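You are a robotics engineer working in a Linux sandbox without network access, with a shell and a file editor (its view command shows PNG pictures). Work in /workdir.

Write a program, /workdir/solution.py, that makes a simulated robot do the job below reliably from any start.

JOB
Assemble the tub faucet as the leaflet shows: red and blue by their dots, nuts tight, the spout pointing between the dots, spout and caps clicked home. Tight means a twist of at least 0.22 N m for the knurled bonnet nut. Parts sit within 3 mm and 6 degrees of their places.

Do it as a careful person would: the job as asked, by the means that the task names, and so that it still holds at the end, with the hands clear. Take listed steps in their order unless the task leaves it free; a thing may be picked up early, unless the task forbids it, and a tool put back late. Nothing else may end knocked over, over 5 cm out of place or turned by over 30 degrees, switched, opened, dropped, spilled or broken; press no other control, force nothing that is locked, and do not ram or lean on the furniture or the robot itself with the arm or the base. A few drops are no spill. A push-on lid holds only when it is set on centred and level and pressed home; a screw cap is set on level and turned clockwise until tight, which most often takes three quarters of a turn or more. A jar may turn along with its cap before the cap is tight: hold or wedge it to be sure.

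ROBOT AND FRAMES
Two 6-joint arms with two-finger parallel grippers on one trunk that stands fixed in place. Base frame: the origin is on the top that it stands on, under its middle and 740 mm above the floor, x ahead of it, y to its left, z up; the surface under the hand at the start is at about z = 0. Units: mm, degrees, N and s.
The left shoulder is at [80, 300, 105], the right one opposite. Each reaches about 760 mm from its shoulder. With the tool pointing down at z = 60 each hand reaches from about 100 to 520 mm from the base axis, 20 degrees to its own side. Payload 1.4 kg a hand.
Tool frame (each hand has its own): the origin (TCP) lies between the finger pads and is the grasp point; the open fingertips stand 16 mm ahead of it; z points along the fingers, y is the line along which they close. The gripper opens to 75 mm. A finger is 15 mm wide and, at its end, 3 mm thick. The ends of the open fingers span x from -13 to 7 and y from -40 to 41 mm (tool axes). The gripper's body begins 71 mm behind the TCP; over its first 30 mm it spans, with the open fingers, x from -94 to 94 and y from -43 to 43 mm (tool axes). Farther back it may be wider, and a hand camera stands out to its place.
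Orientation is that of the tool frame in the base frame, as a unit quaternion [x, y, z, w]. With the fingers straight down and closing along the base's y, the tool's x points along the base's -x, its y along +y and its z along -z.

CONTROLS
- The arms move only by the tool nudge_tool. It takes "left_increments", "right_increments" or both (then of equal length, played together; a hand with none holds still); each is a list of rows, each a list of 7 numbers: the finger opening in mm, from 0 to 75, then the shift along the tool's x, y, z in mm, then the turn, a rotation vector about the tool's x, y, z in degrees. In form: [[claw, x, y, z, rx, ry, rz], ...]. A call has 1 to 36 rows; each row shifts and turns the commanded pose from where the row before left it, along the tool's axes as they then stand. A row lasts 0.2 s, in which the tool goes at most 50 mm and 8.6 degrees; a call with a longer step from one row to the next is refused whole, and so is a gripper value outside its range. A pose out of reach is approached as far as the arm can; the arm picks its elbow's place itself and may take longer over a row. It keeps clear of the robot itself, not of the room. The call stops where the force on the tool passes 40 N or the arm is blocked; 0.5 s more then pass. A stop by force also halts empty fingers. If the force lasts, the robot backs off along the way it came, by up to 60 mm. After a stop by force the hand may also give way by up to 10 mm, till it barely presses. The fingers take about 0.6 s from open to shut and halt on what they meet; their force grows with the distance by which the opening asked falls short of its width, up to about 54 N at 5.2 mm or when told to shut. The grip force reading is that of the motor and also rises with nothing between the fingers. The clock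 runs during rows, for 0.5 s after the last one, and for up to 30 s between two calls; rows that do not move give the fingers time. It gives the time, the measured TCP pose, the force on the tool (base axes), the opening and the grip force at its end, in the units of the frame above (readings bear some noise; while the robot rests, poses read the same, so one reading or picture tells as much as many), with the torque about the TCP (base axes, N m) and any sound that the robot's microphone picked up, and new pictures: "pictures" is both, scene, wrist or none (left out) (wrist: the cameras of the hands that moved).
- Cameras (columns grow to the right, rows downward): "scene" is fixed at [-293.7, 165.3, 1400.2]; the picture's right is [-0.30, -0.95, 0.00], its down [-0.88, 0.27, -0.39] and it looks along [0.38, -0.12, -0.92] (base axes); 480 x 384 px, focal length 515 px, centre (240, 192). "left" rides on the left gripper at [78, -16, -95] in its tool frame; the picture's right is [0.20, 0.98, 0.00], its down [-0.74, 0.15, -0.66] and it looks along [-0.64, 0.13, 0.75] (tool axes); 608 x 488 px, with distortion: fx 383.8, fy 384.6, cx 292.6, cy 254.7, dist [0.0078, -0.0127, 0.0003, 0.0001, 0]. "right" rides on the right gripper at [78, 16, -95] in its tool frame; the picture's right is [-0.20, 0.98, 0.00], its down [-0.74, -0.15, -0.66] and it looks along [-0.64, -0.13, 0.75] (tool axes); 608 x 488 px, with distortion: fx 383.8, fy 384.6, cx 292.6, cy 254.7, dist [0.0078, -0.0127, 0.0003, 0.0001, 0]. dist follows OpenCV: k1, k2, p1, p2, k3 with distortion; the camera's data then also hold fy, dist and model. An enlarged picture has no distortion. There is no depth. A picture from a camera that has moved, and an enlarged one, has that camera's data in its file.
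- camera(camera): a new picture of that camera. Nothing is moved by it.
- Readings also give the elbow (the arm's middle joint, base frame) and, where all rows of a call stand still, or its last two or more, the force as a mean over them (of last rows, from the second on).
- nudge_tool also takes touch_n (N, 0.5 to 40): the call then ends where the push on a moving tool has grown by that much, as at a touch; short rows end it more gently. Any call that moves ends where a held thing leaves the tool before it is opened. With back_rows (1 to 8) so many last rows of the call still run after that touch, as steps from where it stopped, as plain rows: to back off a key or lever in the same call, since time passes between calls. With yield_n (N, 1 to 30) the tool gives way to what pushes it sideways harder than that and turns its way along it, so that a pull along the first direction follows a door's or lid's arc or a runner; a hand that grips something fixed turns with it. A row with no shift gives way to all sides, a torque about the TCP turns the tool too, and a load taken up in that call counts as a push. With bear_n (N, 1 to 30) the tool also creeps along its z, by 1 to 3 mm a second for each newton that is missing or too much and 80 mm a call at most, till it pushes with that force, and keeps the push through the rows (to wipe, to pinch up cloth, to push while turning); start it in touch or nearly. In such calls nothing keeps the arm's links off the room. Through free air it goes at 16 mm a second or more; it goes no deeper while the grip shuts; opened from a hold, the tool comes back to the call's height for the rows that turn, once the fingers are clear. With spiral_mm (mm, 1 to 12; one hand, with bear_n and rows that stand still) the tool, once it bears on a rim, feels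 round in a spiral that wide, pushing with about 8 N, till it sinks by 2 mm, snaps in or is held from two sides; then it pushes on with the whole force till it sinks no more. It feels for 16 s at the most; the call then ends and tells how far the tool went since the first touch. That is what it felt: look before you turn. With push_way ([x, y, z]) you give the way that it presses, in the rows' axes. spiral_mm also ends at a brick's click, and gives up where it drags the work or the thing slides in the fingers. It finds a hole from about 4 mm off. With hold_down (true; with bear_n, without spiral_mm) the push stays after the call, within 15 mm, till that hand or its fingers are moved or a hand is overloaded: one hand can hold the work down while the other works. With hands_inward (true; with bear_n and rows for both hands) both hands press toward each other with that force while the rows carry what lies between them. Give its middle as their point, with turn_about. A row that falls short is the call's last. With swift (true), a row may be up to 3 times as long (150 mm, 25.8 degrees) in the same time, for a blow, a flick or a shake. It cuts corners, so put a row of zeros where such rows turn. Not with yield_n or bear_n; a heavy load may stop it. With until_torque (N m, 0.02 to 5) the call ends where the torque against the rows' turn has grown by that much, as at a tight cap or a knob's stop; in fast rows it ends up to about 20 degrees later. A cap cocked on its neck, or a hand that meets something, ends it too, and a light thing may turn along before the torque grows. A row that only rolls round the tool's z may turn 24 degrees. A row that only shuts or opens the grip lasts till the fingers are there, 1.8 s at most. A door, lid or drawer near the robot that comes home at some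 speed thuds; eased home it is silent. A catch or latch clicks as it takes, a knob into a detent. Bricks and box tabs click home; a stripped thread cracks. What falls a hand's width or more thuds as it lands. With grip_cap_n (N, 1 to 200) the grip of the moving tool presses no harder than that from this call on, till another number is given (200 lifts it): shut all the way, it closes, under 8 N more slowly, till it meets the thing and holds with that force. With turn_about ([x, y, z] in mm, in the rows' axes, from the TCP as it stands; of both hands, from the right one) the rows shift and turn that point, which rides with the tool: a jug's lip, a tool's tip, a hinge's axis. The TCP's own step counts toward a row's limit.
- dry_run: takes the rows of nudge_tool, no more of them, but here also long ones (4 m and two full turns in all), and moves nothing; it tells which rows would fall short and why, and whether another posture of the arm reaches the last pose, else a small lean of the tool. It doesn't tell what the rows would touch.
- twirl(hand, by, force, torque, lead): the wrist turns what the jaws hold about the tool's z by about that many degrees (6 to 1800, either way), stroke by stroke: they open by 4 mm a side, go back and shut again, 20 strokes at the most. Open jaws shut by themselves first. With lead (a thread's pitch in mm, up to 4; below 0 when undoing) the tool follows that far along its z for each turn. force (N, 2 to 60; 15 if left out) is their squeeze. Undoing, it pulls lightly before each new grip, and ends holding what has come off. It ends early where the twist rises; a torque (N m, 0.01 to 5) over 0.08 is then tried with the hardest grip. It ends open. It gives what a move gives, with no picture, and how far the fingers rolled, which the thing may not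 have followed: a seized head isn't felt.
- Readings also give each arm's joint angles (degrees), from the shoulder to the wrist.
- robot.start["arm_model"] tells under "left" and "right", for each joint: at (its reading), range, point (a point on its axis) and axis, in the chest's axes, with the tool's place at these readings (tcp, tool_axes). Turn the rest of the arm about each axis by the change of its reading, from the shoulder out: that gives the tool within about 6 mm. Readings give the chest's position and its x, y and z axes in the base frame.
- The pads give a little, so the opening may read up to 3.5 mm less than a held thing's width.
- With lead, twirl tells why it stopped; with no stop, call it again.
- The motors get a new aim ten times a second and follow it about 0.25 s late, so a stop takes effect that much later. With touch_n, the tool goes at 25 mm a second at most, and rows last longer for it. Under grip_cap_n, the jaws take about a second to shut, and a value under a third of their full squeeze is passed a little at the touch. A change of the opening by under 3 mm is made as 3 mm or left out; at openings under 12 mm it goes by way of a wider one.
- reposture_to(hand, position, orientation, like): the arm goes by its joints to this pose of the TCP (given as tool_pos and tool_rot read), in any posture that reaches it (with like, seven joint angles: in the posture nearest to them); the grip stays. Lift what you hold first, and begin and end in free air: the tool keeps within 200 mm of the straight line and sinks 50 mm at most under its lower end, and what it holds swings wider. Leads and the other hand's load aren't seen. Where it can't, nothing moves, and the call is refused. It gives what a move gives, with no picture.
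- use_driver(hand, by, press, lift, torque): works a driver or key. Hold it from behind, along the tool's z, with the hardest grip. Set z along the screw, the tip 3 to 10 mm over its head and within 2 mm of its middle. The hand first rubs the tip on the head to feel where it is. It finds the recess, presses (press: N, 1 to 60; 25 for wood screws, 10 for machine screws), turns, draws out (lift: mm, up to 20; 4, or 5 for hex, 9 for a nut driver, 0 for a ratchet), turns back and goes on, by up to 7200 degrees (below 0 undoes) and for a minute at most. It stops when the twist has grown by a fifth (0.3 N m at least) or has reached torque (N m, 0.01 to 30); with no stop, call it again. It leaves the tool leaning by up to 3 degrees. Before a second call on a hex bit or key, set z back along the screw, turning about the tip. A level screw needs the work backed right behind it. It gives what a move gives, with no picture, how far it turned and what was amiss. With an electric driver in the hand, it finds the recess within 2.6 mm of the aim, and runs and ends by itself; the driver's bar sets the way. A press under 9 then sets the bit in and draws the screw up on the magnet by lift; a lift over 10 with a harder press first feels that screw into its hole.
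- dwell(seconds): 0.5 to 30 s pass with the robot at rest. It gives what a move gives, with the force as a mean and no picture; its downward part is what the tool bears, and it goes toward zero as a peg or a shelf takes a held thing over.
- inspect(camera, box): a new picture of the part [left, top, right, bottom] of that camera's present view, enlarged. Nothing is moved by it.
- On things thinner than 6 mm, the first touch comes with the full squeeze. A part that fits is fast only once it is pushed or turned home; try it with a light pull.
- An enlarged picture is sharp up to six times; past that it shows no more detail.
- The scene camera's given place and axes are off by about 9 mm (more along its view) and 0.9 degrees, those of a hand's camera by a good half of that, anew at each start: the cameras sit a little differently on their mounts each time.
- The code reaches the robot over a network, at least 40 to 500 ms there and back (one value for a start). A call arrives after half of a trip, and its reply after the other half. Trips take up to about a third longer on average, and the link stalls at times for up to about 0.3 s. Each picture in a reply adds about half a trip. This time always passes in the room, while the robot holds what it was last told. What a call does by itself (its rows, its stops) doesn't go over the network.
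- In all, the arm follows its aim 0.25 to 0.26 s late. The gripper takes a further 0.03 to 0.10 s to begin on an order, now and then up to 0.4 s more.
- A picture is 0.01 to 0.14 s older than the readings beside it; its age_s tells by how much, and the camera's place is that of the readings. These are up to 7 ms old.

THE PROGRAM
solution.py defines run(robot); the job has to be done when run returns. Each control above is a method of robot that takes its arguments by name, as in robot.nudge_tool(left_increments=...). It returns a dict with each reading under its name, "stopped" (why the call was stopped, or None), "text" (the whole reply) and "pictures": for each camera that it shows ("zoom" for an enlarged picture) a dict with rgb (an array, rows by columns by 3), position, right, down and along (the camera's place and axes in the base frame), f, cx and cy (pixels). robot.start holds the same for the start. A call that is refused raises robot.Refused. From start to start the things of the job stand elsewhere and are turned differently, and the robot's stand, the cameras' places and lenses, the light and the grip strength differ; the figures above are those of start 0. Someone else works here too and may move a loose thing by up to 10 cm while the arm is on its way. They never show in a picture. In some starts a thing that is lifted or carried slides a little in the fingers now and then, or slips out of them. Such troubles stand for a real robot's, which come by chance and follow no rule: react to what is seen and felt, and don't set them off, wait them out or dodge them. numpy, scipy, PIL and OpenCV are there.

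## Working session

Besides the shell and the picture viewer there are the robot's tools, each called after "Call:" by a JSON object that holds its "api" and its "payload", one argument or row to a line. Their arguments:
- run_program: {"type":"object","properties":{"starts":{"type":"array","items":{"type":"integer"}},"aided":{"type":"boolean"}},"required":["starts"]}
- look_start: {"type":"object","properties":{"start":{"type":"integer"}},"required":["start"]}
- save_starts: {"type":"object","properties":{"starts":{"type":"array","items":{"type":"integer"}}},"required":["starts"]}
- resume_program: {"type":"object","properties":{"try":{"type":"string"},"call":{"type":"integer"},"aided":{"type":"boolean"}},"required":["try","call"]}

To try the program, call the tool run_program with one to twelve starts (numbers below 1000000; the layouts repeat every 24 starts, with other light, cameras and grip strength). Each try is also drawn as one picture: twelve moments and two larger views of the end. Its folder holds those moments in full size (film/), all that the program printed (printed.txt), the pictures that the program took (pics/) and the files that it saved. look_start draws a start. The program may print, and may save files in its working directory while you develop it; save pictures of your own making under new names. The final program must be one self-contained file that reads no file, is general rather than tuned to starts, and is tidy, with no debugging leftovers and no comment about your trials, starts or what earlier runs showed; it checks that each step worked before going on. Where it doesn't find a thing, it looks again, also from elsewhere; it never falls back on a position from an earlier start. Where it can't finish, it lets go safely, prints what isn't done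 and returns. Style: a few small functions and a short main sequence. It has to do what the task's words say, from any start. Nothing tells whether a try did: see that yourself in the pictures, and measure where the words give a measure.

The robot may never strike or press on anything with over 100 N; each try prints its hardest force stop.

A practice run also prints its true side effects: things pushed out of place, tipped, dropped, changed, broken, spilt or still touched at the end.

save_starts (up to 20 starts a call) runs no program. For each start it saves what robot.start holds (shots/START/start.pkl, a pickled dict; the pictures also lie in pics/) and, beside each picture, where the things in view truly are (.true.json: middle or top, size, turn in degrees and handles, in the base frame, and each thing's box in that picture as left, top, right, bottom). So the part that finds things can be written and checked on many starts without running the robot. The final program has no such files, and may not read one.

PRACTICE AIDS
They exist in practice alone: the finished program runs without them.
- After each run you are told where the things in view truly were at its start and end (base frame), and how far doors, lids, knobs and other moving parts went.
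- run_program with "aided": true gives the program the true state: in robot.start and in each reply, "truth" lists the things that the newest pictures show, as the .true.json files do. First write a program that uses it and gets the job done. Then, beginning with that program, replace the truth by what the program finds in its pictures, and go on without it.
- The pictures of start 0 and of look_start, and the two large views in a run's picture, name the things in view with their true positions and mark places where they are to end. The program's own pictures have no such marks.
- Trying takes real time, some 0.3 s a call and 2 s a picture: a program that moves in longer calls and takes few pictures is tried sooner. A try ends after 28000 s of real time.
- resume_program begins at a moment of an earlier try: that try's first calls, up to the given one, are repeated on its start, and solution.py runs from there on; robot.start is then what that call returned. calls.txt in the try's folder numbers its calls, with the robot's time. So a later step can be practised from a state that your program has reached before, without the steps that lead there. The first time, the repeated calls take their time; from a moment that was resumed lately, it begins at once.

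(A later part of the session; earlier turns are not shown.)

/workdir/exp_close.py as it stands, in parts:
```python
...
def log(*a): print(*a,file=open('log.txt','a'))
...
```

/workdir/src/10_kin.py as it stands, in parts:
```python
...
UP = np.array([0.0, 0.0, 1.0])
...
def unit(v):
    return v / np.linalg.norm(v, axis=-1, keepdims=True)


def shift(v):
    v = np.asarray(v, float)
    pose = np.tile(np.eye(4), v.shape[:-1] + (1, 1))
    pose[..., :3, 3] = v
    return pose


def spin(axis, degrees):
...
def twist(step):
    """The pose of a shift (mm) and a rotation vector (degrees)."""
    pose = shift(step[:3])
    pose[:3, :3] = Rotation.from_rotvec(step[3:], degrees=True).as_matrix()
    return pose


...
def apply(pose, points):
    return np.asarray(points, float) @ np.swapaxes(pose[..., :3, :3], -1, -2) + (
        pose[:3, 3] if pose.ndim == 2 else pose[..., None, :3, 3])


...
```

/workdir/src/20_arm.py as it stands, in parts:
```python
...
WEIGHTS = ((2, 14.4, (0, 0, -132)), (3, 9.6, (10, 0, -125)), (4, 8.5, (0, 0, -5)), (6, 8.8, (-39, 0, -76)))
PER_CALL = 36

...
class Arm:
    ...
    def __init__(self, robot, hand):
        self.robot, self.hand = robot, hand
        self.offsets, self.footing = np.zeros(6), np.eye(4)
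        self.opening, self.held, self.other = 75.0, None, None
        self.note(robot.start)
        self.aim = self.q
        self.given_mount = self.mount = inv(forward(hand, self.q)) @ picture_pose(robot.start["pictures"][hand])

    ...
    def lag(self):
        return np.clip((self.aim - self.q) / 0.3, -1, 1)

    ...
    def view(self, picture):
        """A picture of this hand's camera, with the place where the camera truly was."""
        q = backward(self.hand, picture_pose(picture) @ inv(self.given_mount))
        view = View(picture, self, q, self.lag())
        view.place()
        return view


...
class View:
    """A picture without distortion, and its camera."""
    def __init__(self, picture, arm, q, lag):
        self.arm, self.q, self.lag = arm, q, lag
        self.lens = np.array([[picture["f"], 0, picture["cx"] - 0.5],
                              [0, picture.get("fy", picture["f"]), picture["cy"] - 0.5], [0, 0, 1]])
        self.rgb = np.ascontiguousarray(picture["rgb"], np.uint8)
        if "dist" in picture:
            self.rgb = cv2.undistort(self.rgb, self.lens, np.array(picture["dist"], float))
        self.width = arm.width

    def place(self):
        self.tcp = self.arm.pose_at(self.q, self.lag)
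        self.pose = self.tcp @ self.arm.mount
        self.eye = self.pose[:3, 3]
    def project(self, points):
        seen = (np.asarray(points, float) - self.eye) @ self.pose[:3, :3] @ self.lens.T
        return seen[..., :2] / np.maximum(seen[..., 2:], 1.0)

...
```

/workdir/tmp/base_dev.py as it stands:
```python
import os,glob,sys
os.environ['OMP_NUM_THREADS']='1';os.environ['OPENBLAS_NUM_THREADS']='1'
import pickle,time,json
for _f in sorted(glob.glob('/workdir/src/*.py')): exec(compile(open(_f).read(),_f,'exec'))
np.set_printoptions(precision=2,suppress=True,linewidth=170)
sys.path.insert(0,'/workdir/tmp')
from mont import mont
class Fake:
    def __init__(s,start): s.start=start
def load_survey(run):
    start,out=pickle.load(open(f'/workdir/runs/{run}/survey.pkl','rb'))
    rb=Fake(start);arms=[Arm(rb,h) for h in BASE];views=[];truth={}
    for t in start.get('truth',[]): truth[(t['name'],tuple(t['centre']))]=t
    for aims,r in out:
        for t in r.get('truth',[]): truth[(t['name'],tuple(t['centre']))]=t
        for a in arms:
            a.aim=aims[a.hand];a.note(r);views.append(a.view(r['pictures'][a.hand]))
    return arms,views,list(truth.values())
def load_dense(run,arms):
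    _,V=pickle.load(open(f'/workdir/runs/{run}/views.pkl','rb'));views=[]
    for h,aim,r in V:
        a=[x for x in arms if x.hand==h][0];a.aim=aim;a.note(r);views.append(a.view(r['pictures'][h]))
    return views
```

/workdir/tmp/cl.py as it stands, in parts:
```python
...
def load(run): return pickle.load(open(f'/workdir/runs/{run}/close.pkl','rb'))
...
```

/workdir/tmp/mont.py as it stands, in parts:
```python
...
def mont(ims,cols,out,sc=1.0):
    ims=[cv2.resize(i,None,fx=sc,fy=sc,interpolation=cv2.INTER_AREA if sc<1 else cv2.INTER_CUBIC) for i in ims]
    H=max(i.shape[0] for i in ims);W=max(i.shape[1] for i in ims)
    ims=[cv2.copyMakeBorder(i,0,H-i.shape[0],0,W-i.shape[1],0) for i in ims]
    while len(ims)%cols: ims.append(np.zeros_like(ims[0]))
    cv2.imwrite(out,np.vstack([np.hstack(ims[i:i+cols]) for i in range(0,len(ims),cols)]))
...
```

View /workdir/tmp/a.png

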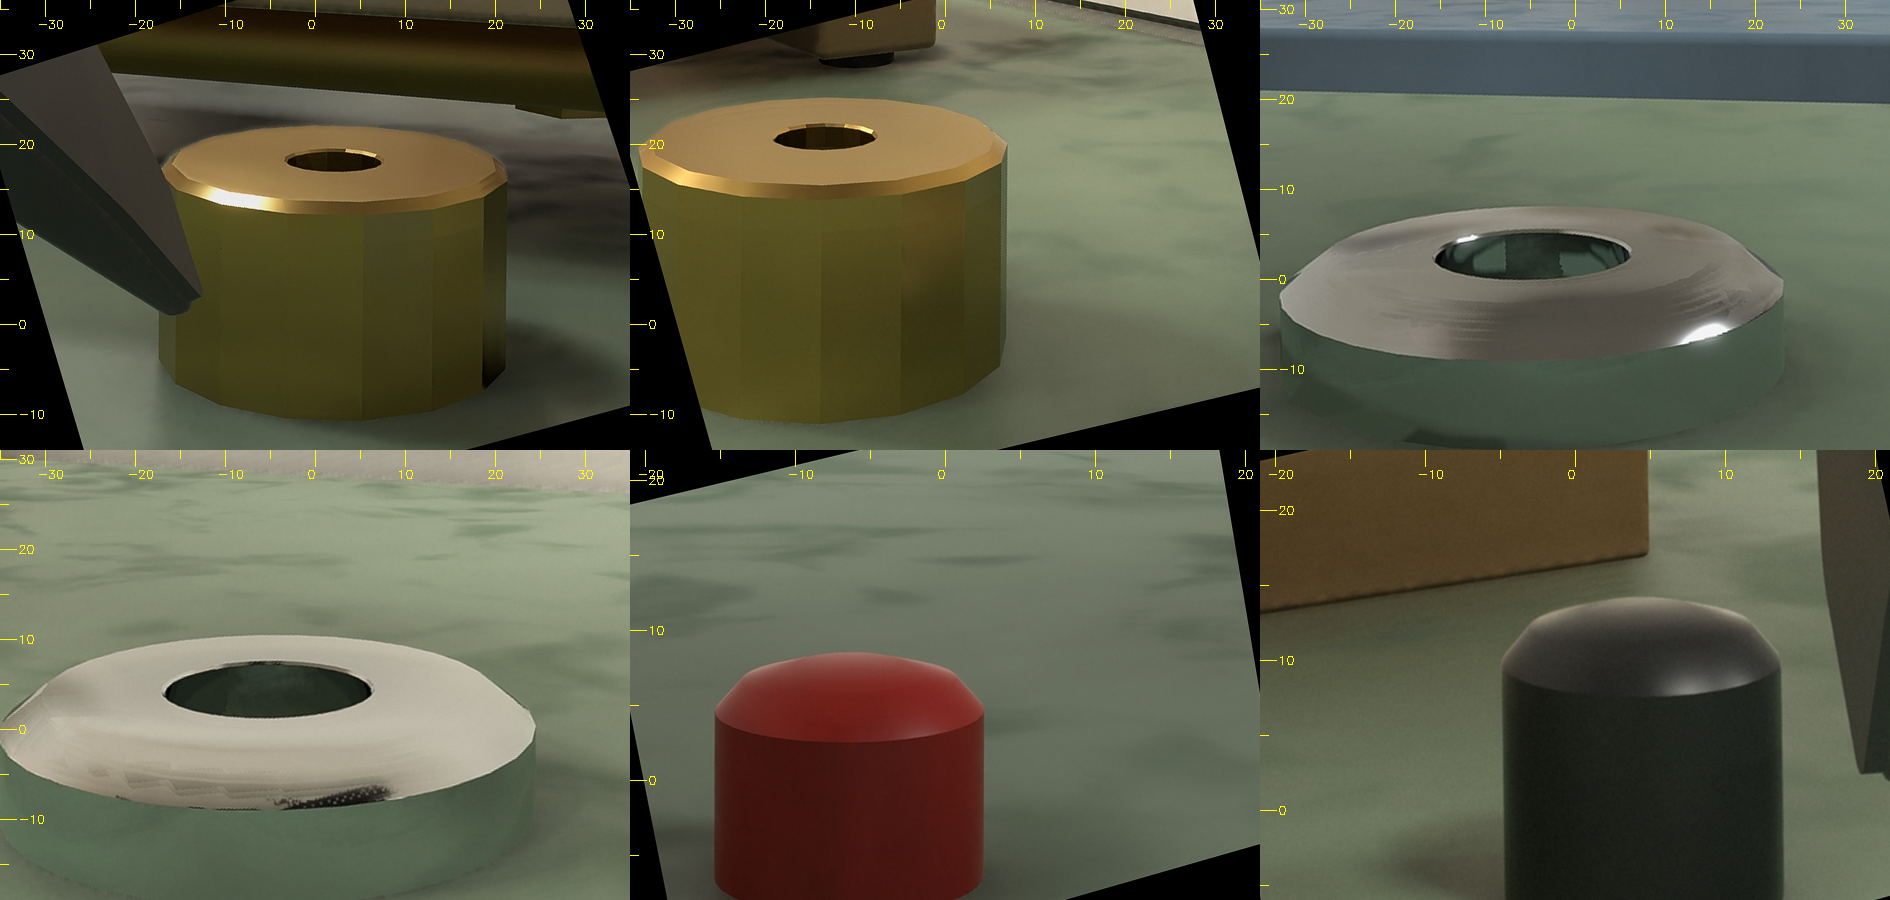

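View /workdir/tmp/b.png

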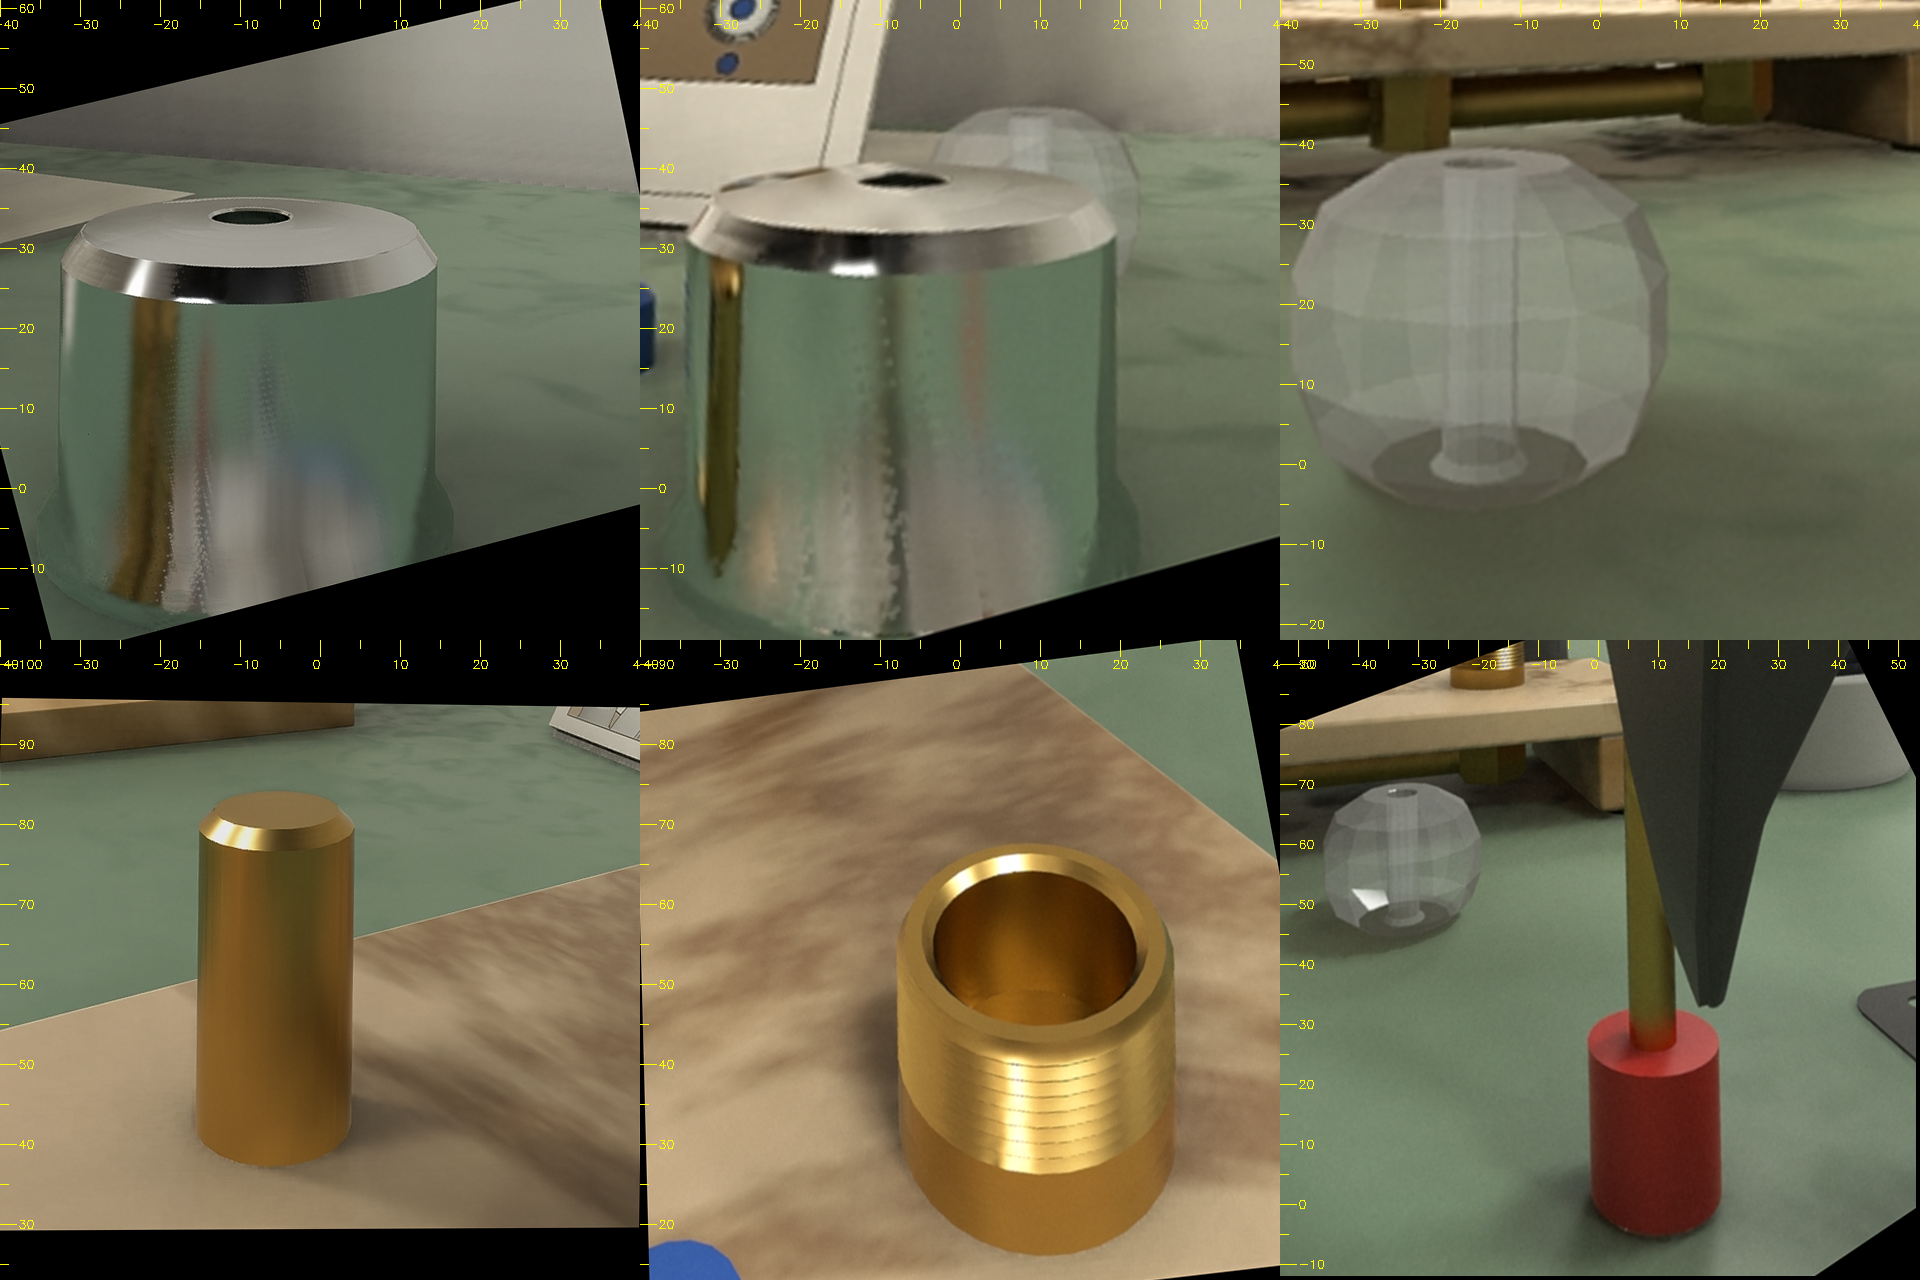

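```bash
cd /workdir && cat >> tmp/cl.py <<'E'
def plane(v,c,ex,ey,scale,w,h,step=10):
    X,Z=np.meshgrid((np.arange(int(w*scale))/scale-w/2),(h/2-np.arange(int(h*scale))/scale))
    P=np.array(c)+X[...,None]*np.array(ex)+Z[...,None]*np.array(ey)
    s=(P-v['pose'][:3,3])@v['pose'][:3,:3]@v['lens'].T;uv=(s[...,:2]/s[...,2:]).astype(np.float32)
    im=cv2.remap(np.ascontiguousarray(v['rgb'][...,::-1]),uv[...,0],uv[...,1],cv2.INTER_CUBIC)
    ov=im.copy()
    for x in range(-int(w/2/step)*step,int(w/2)+1,step):
        u=int((x+w/2)*scale);cv2.line(ov,(u,0),(u,im.shape[0]),(0,255,255),1)
        if x%(2*step)==0: cv2.putText(im,str(x),(u-8,14),0,0.45,(0,255,255),1)
    for z in range(-int(h/2/step)*step,int(h/2)+1,step):
        u=int((h/2-z)*scale);cv2.line(ov,(0,u),(im.shape[1],u),(0,255,255),1)
        if z%(2*step)==0: cv2.putText(im,str(z),(2,u+4),0,0.45,(0,255,255),1)
    return cv2.addWeighted(im,.85,ov,.15,0)
E
cat > tmp/cl3.py <<'E'
__name__='x'
exec(open('/workdir/tmp/cl.py').read())
ims=[]
for run,i,k in(('010_start0',13,0),('010_start22',12,1)):
    truth,out=load(run);n,c,vs,_=out[i];t=[t for t in truth if t['name']==n][0];R=spin(2,t['yaw'])[:3,:3]
    ims.append(plane(vs[k],c,R[:,1],UP,4,220,170))
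for run,i,k in(('010_start0',14,0),('010_start22',13,0)):
    truth,out=load(run);n,c,vs,_=out[i];t=[t for t in truth if t['name']==n][0];R=spin(2,t['yaw'])[:3,:3]
    ims.append(plane(vs[k],c*[1,1,0]+[0,0,18],R[:,1],-R[:,0],3,293,226))
mont(ims,2,'/workdir/tmp/a.png',1)
ims=[]
for i in(18,19):
    truth,out=load('010_start0');n,c,vs,T=out[i];T=T[1]
    im=plane(vs[1],apply(T,[0,0,-80]),T[:3,0 if i==18 else 1],-T[:3,2],3,300,240);ims.append((255*(im/255.)**.6).astype(np.uint8))
mont(ims,2,'/workdir/tmp/b.png',1)
E
python3 tmp/cl3.py
```

```text
(no output)
```

View /workdir/tmp/a.png

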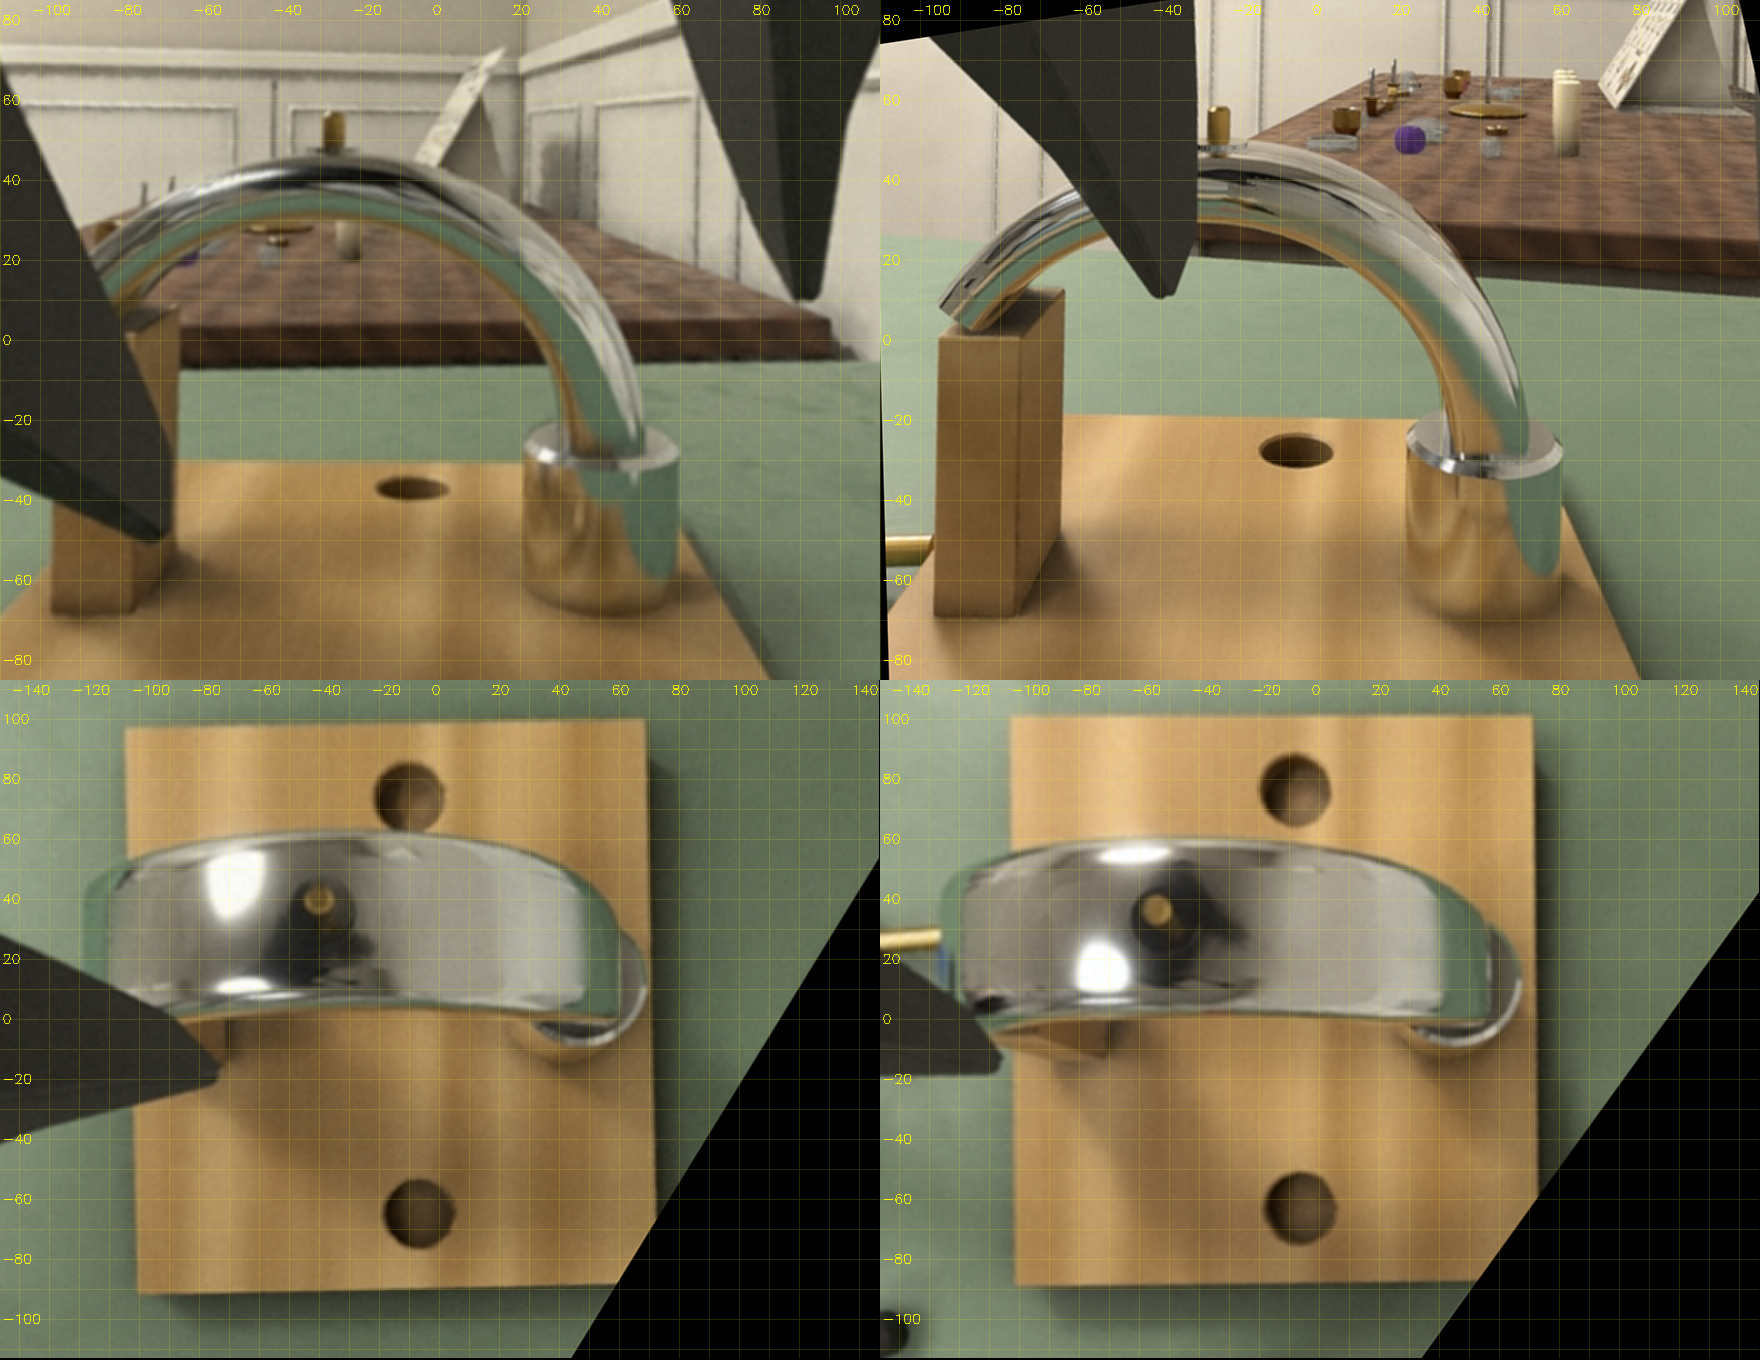

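View /workdir/tmp/b.png

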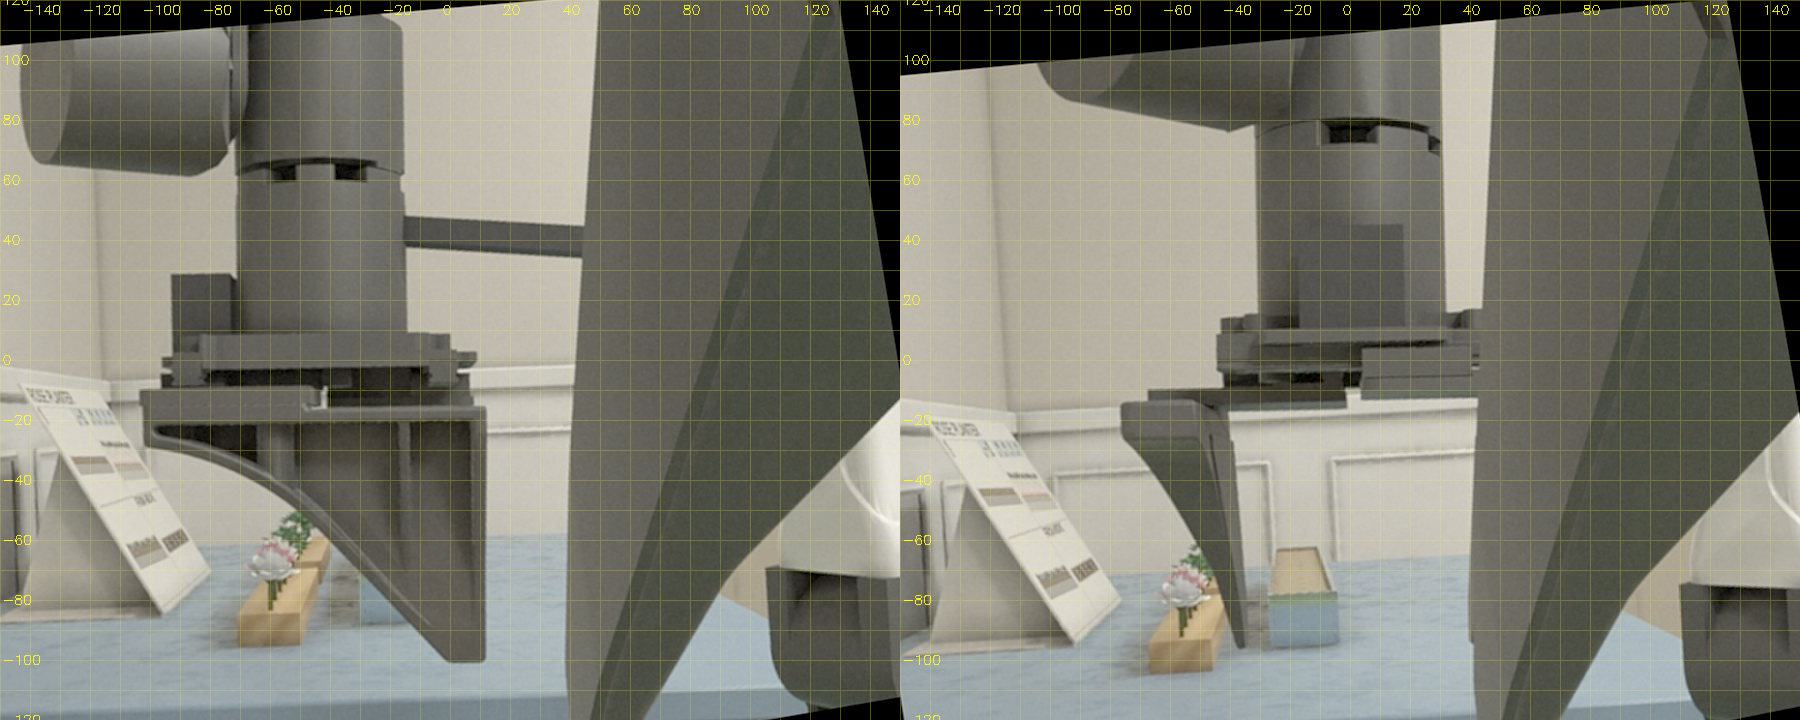

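```bash
cd /workdir
cat > tmp/cl3.py <<'E'
__name__='x'
exec(open('/workdir/tmp/cl.py').read())
truth,V,P,R,X,obs=pickle.load(open('/workdir/tmp/007_start0.pkl','rb'))
pl=[t for t in truth if 'plate' in t['name']][0]
d=apply(spin(2,-pl['yaw']),X-pl['centre']);k=(abs(d[:,0])<150)&(abs(d[:,1])<40)&(abs(X[:,2]-45)<15)
for it in range(8):
    c=X[k].mean(0);n=np.linalg.svd(X[k]-c,full_matrices=False)[2][2];n*=np.sign(n[2]);k=(abs((X-c)@n)<4*.7**it)&(abs(d[:,0])<170)&(abs(d[:,1])<60)
print(c,n,k.sum())
ex=spin(2,pl['yaw'])[:3,0];ex=unit(ex-n*(ex@n));ey=np.cross(n,ex)
c0=np.array(pl['centre']);c0=c0-n*((c0-c)@n)
S=[]
for v,p,r in zip(V,P,R):
    pic=v['r']['pictures'][v['h']];K=np.array([[pic['f'],0,pic['cx']-.5],[0,pic['fy'],pic['cy']-.5],[0,0,1]])
    T=shift(p);T[:3,:3]=r;S.append(dict(rgb=cv2.undistort(pic['rgb'],K,np.array(pic['dist'])),lens=K,pose=T))
pickle.dump((S,c0,ex,ey,n),open('/workdir/tmp/plate0.pkl','wb'))
ims=[]
for z in(0,22,40):
    A=np.array([plane(v,c0+z*n,ex,ey,4,400,130) for v in S]).astype(float);A[A.max(-1)<60]=np.nan
    ims.append(np.nan_to_num(np.nanmedian(A,0)).astype(np.uint8))
mont(ims,1,'/workdir/tmp/a.png',1)
E
python3 tmp/cl3.py 2>&1 | grep -v Warn
```

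```text
[255.57  -4.36  50.94] [-0. -0.  1.] 518
```

View /workdir/tmp/a.png

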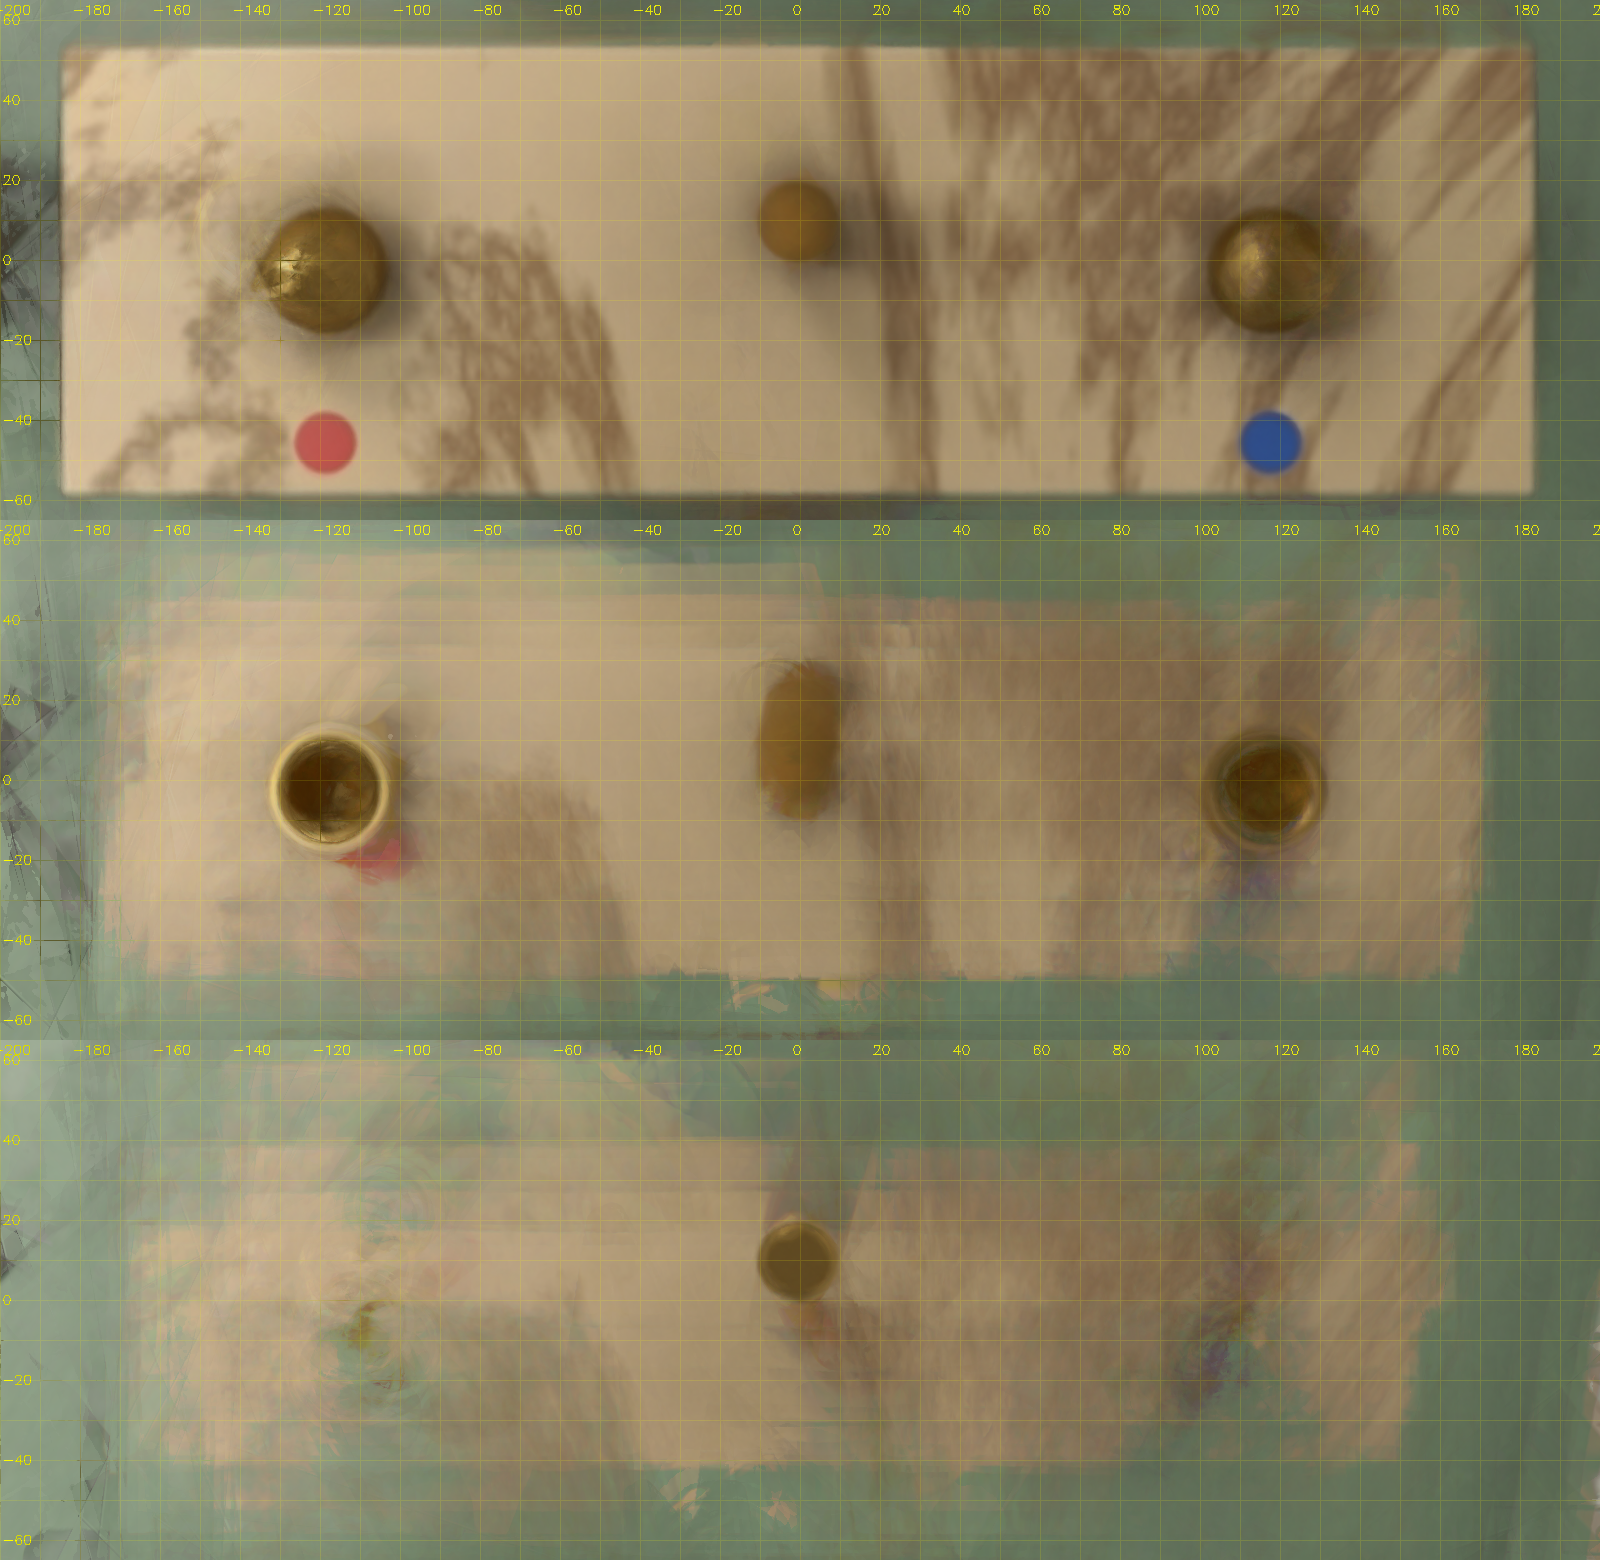

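```bash
cd /workdir
cat > src/25_shapes.py <<'E'
# ---------------------------------------------------------------- shapes, and fitting them to pictures

DECK, RIM, POST_TOP, BOARD = 46.0, 66.0, 86.0, 20.0  # heights: plate, valve body, post, spout holder
VALVES = {"red": (-115.0, 0.0), "blue": (115.0, 0.0)}
POST, PIN = (0.0, 12.0), (0.0, -68.5)  # on the plate, on the spout
SEAT = (0.0, 57.0, BOARD)  # the spout's place on its holder


def mesh(grid, crease=30.0):
    """The edges of a surface made of stacked loops, without the first and the last loop.

    A row holds an edge's middle, its span, the normals on both sides, and whether it is convex and sharp."""
    after = np.roll(grid, -1, 1)
    normals = unit(np.cross(after[1:] - grid[:-1], grid[1:] - after[:-1]))
    centres = (grid[1:] + grid[:-1] + after[1:] + after[:-1]) / 4
    loops = (grid[1:-1], after[1:-1], normals[:-1], normals[1:], centres[1:])
    seams = (grid[1:-2], grid[2:-1], np.roll(normals, 1, 1)[1:-1], normals[1:-1], centres[1:-1])
    a, b, first, second, beyond = [np.concatenate(pair).reshape(-1, 3) for pair in zip(loops, seams)]
    convex = (first * (beyond - a)).sum(1) < 1e-6
    sharp = (first * second).sum(1) < np.cos(np.radians(crease))
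    return np.c_[(a + b) / 2, b - a, first, second, convex, sharp]


def lathe(profile, at=(0, 0), sides=32, crease=30.0):
    """A turned body from its (radius, height) profile."""
    profile = np.array(profile, float)
    rows = [np.linspace(a, b, int(abs(b[1] - a[1]) / 3) + 2)[1:] for a, b in zip(profile[1:-2], profile[2:-1])]
    radius, height = np.vstack([profile[:2], *rows, profile[-1]]).T[..., None]
    angle = np.linspace(0, 2 * np.pi, sides, endpoint=False)
    return mesh(np.stack([at[0] + radius * np.cos(angle), at[1] + radius * np.sin(angle), height + 0 * angle], -1), crease)


def slab(length, width, top):
    """The far edges of a board's top."""
    corners = np.array([[1, 1], [-1, 1], [-1, -1], [1, -1], [1, 1]]) * [length / 2, width / 2]
    loop = np.vstack([np.linspace(a, b, 20, endpoint=False) for a, b in zip(corners, corners[1:])])
    return mesh(np.array([np.insert(loop * size, 2, z, 1) for size, z in ((1, top - 5), (1, top), (0.5, top))]), 100.0)


def arch():
    bend, around = np.meshgrid(np.radians(np.linspace(2, 154, 50)), np.linspace(0, 2 * np.pi, 32, endpoint=False), indexing="ij")
    boxy = (np.cos(around) ** 4 + np.sin(around) ** 4) ** -0.25
    radius = 69.0 + (9.0 - 1.3 * bend) * boxy * np.sin(around)
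    across = (16.5 + 1.2 * bend) * boxy * np.cos(around)
    return mesh(np.stack([across, radius * np.cos(bend) - 69.0, radius * np.sin(bend) + 34.0], -1), 100.0)


def valve(at):
    return lathe([(9, DECK), (16, DECK), (16, RIM - 1), (15, RIM), (13, RIM), (12, RIM - 1), (12, DECK)], at)


def ring(radius, at, z):
    return lathe([(radius, z - 1), (radius, z), (1, z)], at)


SHAPES = {
    "cartridge": lathe([(1, 0), (11, 0), (11, 26), (4, 26), (4, 79.5), (2.8, 81), (1, 81)], sides=24),
    "nut": lathe([(9, 0), (19.8, 0), (19.8, 20.5), (18.3, 22), (5.2, 22), (5.2, 15)]),
    "cover": lathe([(9, 0), (26, 0), (26, 2), (23.5, 6), (23.5, 35), (21, 39), (5, 41), (5, 35)], crease=28.0),
    "knob": lathe([(9, 0), (13.3, 0), (19.7, 6), (22.2, 15), (22.2, 22), (18.7, 30), (10, 36), (5, 36)], crease=100.0),
    "cap": lathe([(1, 0), (9, 0), (9, 11), (7, 13), (4, 13.8), (1, 14)], sides=24, crease=40.0),
    "flange": lathe([(12, 0), (27, 0), (27, 6), (21, 9.5), (10.6, 11), (10.6, 5)], crease=40.0),
    "button": lathe([(1, 0), (8.5, 0), (8.5, 14), (6.5, 16), (4, 16.8), (1, 17)], sides=24, crease=40.0),
    "spout": np.vstack([lathe([(9, 0), (20, 0), (20, 34.5), (18, 36.5), (9, 36.5)]), arch(),
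                        lathe([(3, 108), (3, 112), (3, 119.5), (2, 120.5), (1, 120.5)], PIN, 16)]),
    "holder": np.vstack([slab(190, 175, BOARD)] + [ring(12, (x, 12), BOARD) for x in (-70, 70)]),
    "plate": np.vstack([slab(360, 110, DECK), lathe([(5, DECK), (10, DECK), (10, POST_TOP - 2.5), (7.5, POST_TOP), (1, POST_TOP)], POST)]
                       + [part for at in VALVES.values() for part in (valve(at), ring(7.5, (at[0], -42), DECK))]),
}
TONES = np.array([[0.4, 0.5, 0.1], [2.0, -2.0, 0.0], [-0.7, -0.7, 1.4]], np.float32)  # brightness and two hues


def outline(shape, pose, view):
    """The edges that a view shows of a shape: their middles, their pixels, normals there, and weights."""
    toward = apply(inv(pose), view.eye) - shape[:, :3]
    first, second = (toward * shape[:, 6:9]).sum(1) > 0, (toward * shape[:, 9:12]).sum(1) > 0
    shown = shape[((first != second) & (shape[:, 12] > 0)) | (first & second & (shape[:, 13] > 0))]
    pixels, ends = [view.project(apply(pose, shown[:, :3] + k * shown[:, 3:6])) for k in (0, 0.1)]
    keep = view.shows(pixels) & (norm(ends - pixels, axis=1) > 0.03)
    along = (ends - pixels)[keep]
    return shown[keep, :3], pixels[keep], unit(along[:, ::-1] * [1, -1]), np.minimum(norm(along, axis=1) * 2.5, 1.0)


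def edges_near(view, pixels, normals, reach):
    """How far along each normal the likeliest edge lies (pixels), and how clear it is (0 to 1)."""
    steps = np.arange(-int(reach) - 3, int(reach) + 4)
    line = pixels[:, None] + normals[:, None] * steps[:, None]
    sideways = (normals[:, ::-1] * [1, -1])[:, None]
    colours = sum(view.sample(line + side * sideways) for side in (-1, 0, 1)) / 3
    tones = np.log(colours + 15) @ TONES.T
    slope = norm(tones[:, 2:] - tones[:, :-2], axis=2)
    before, here, after = slope[:, :-2], slope[:, 1:-1], slope[:, 2:]
    clear = (here >= before) * (here > after) * here ** 2 / (here ** 2 + 0.15 ** 2)
    best = np.arange(len(pixels)), (clear * here ** 0.25 * np.exp(-(steps[2:-2] / reach) ** 2)).argmax(1)
    between = (after - before)[best] / np.maximum(2 * (2 * here - before - after)[best], 1e-4)
    return steps[2:-2][best[1]] + np.clip(between, -0.5, 0.5), clear[best]


def fit(shape, pose, views, freedom, reaches=(6.0, 4.0, 2.5, 1.5, 1.0, 1.0), frame=None):
    """Shifts and turns a shape onto the edges in the views; returns its pose and how well each view agrees.

    freedom tells by how much (mm, degrees) it may be off along and about the axes of frame; reaches are in mm."""
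    frame = pose if frame is None else frame
    tie, free = inv(frame) @ pose, np.flatnonzero(freedom)
    stiff = np.diag(np.array(freedom, float)[free] ** -2.0)
    step, agreement = np.zeros(6), np.zeros((len(views), 2))
    for reach in reaches:
        pose = frame @ twist(step) @ tie
        nudged = np.array([frame @ twist(step + 0.1 * np.eye(6)[k]) @ tie for k in free])
        normal, pull = stiff.copy(), -stiff @ step[free]
        for k, view in enumerate(views):
            points, pixels, normals, weights = outline(shape, pose, view)
            if len(points) < 6:
                agreement[k] = 0
                continue
            span = max(1.5, reach * view.lens[0, 0] / norm(apply(pose, points.mean(0)) - view.eye))
            offsets, clear = edges_near(view, pixels, normals, span)
            slopes = ((view.project(apply(nudged, points)) - pixels) * normals).sum(-1) / 0.1
            agreeing = weights * clear / (1 + (1.5 * offsets / span) ** 2) ** 2
            agreement[k] = agreeing.sum(), weights.sum()
            trust = agreeing * min(1.0, 60 / weights.sum()) / (0.5 * span) ** 2
            normal += slopes * trust @ slopes.T
            pull += slopes * trust @ offsets
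        step[free] += np.linalg.solve(normal, pull)
    return frame @ twist(step) @ tie, agreement


def rating(agreement):
    return agreement[:, 0].sum() / (agreement[:, 1].sum() + 5)
E
python3 - <<'E'
s=open('/workdir/src/20_arm.py').read()
s=s.replace("""        self.width = arm.width

    def place(self):""","""        self.width = arm.width
        self.place()
        self.room = hand_mask(self)

    def place(self):""")
s=s.replace("""        view = View(picture, self, q, self.lag())
        view.place()
        return view
""","""        return View(picture, self, q, self.lag())
""")
s+='''
    def sample(self, pixels):
        return cv2.remap(self.rgb, np.asarray(pixels, np.float32), None, cv2.INTER_LINEAR).astype(np.float32)

    def shows(self, pixels):
        """True for pixels in the picture that the hand itself does not hide."""
        column, row = np.moveaxis(np.clip(pixels, 0, np.array(self.room.shape[::-1]) - 1).astype(int), -1, 0)
        return self.room[row, column]


def hand_mask(view, margin=5):
    mask = np.pad(np.ones(np.array(view.rgb.shape[:2]) - 2, np.uint8), 1)
    to_camera = np.eye(4) if view.arm.gauged else view.arm.mount @ inv(view.arm.given_mount)
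    finger = np.array(FINGER) + [0, view.width / 2, 0]
    for corners in (finger, finger * [1, -1, 1], list(itertools.product((-94, 7), (-50, 50), (-62, -80)))):
        pixels = view.project(apply(view.tcp @ to_camera, corners))
        cv2.fillConvexPoly(mask, cv2.convexHull(pixels.round().astype(np.int32)), 0)
    return cv2.erode(mask, np.ones((2 * margin + 1,) * 2, np.uint8)) > 0
'''
s=s.replace("PER_CALL = 36","""FINGER = ((7, 0, 16), (7, 3, 16), (-3, 0, 16), (-3, 3, 16), (-45, 0, -30), (-45, 16, -30), (7, 0, -60), (7, 30, -55), (-45, 30, -55))
PER_CALL = 36""")
s=s.replace("self.opening, self.held, self.other = 75.0, None, None","self.opening, self.held, self.other, self.gauged = 75.0, None, None, True")
open('/workdir/src/20_arm.py','w').write(s)
E
cat > tmp/cl4.py <<'E'
__name__='x'
exec(open('/workdir/tmp/cl.py').read())
class DV(View):
    def __init__(s,d):
        s.rgb,s.lens,s.pose=np.ascontiguousarray(d['rgb']),d['lens'],d['pose'];s.eye=s.pose[:3,3]
        s.room=cv2.erode(np.pad(np.ones(np.array(s.rgb.shape[:2])-2,np.uint8),1),np.ones((9,9),np.uint8))>0
def draw(v,shape,pose,im=None,sc=1):
    im=cv2.resize(v.rgb[...,::-1],None,fx=sc,fy=sc,interpolation=cv2.INTER_CUBIC) if im is None else im
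    for p in outline(shape,pose,v)[1]: cv2.circle(im,tuple(((p+.5)*sc-.5).round().astype(int)),1,(0,255,255),-1)
    return im
KIND={'valve cartridge':'cartridge','valve cover':'cover','crystal knob':'knob','spout flange':'flange','knurled bonnet nut':'nut','index cap':'cap','diverter button':'button','arched spout':'spout','spout holder':'holder','faucet deck plate':'plate'}
def true_pose(t):
    T=shift(np.array(t['centre'])*[1,1,0])@spin(2,t['yaw'])
    return T@shift(SEAT) if t['name']=='arched spout' else T
def coarse(shape,pose,views,r=16,dz=(0,)):
    best=max(((rating(a),p) for x in np.arange(-r,r+1,8) for y in np.arange(-r,r+1,8) for z in dz for p,a in[fit(shape,shift([x,y,z])@pose,views,[10,10,3,0,0,1],(6,4,2,1))]),key=lambda t:t[0]);return best[1]
E
cat > tmp/cl5.py <<'E'
exec(open('/workdir/tmp/cl4.py').read())
ims=[]
for run,ids in(('010_start0',(4,5,7,8,9,10,11,16,13,14,15)),('010_start22',(3,5,12,13))):
    truth,out=load(run)
    for i in ids:
        n,c,vs,_=out[i];t=[t for t in truth if t['name']==n and norm(t['centre']-c)<1][0];k=KIND[n];v=[DV(x) for x in vs]
        p=coarse(SHAPES[k],true_pose(t),v[:1],dz=(-6,0));p,a=fit(SHAPES[k],p,v,[5,5,5,.5,.5,2],(2,1.5,1,1,.7,.5,.5))
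        print(k,p[:3,3]-true_pose(t)[:3,3],rating(a));im=draw(v[1],SHAPES[k],p)
        if k=='spout': im=draw(v[1],SHAPES['holder'],p@shift(-np.array(SEAT)),im)
        ims.append(im[::-1,::-1])
mont(ims,4,'/workdir/tmp/a.png',0.75)
E
python3 tmp/cl5.py
```

```text
cover [ 2.01 10.47 -7.78] 0.283071324348436
cover [ 0.04 13.17 -3.9 ] 0.398578918157268
flange [ 3.44  4.77 -7.34] 0.3854033258354991
flange [ 4.01  7.71 -5.28] 0.5036932267010301
nut [-0.63  6.11 -4.97] 0.5900895122928678
nut [-3.93  5.11 -5.08] 0.5771271961482375
cap [ 4.74  4.69 -6.59] 0.7124624044875675
button [-13.54   4.81  -0.2 ] 0.5612302691853635
spout [-15.21   8.53  -3.06] 0.3100979091894347
spout [-15.03   6.71   2.49] 0.3260975071464691
spout [-22.1    9.93   3.27] 0.186580528441835
cartridge [-16.59   2.53  -3.54] 0.6018868483952969
knob [-16.2    1.39   3.54] 0.3038446849856678
spout [-16.9    8.52  -2.01] 0.2819845849832706
spout [-15.33   7.76  -6.59] 0.26212714289723843
```

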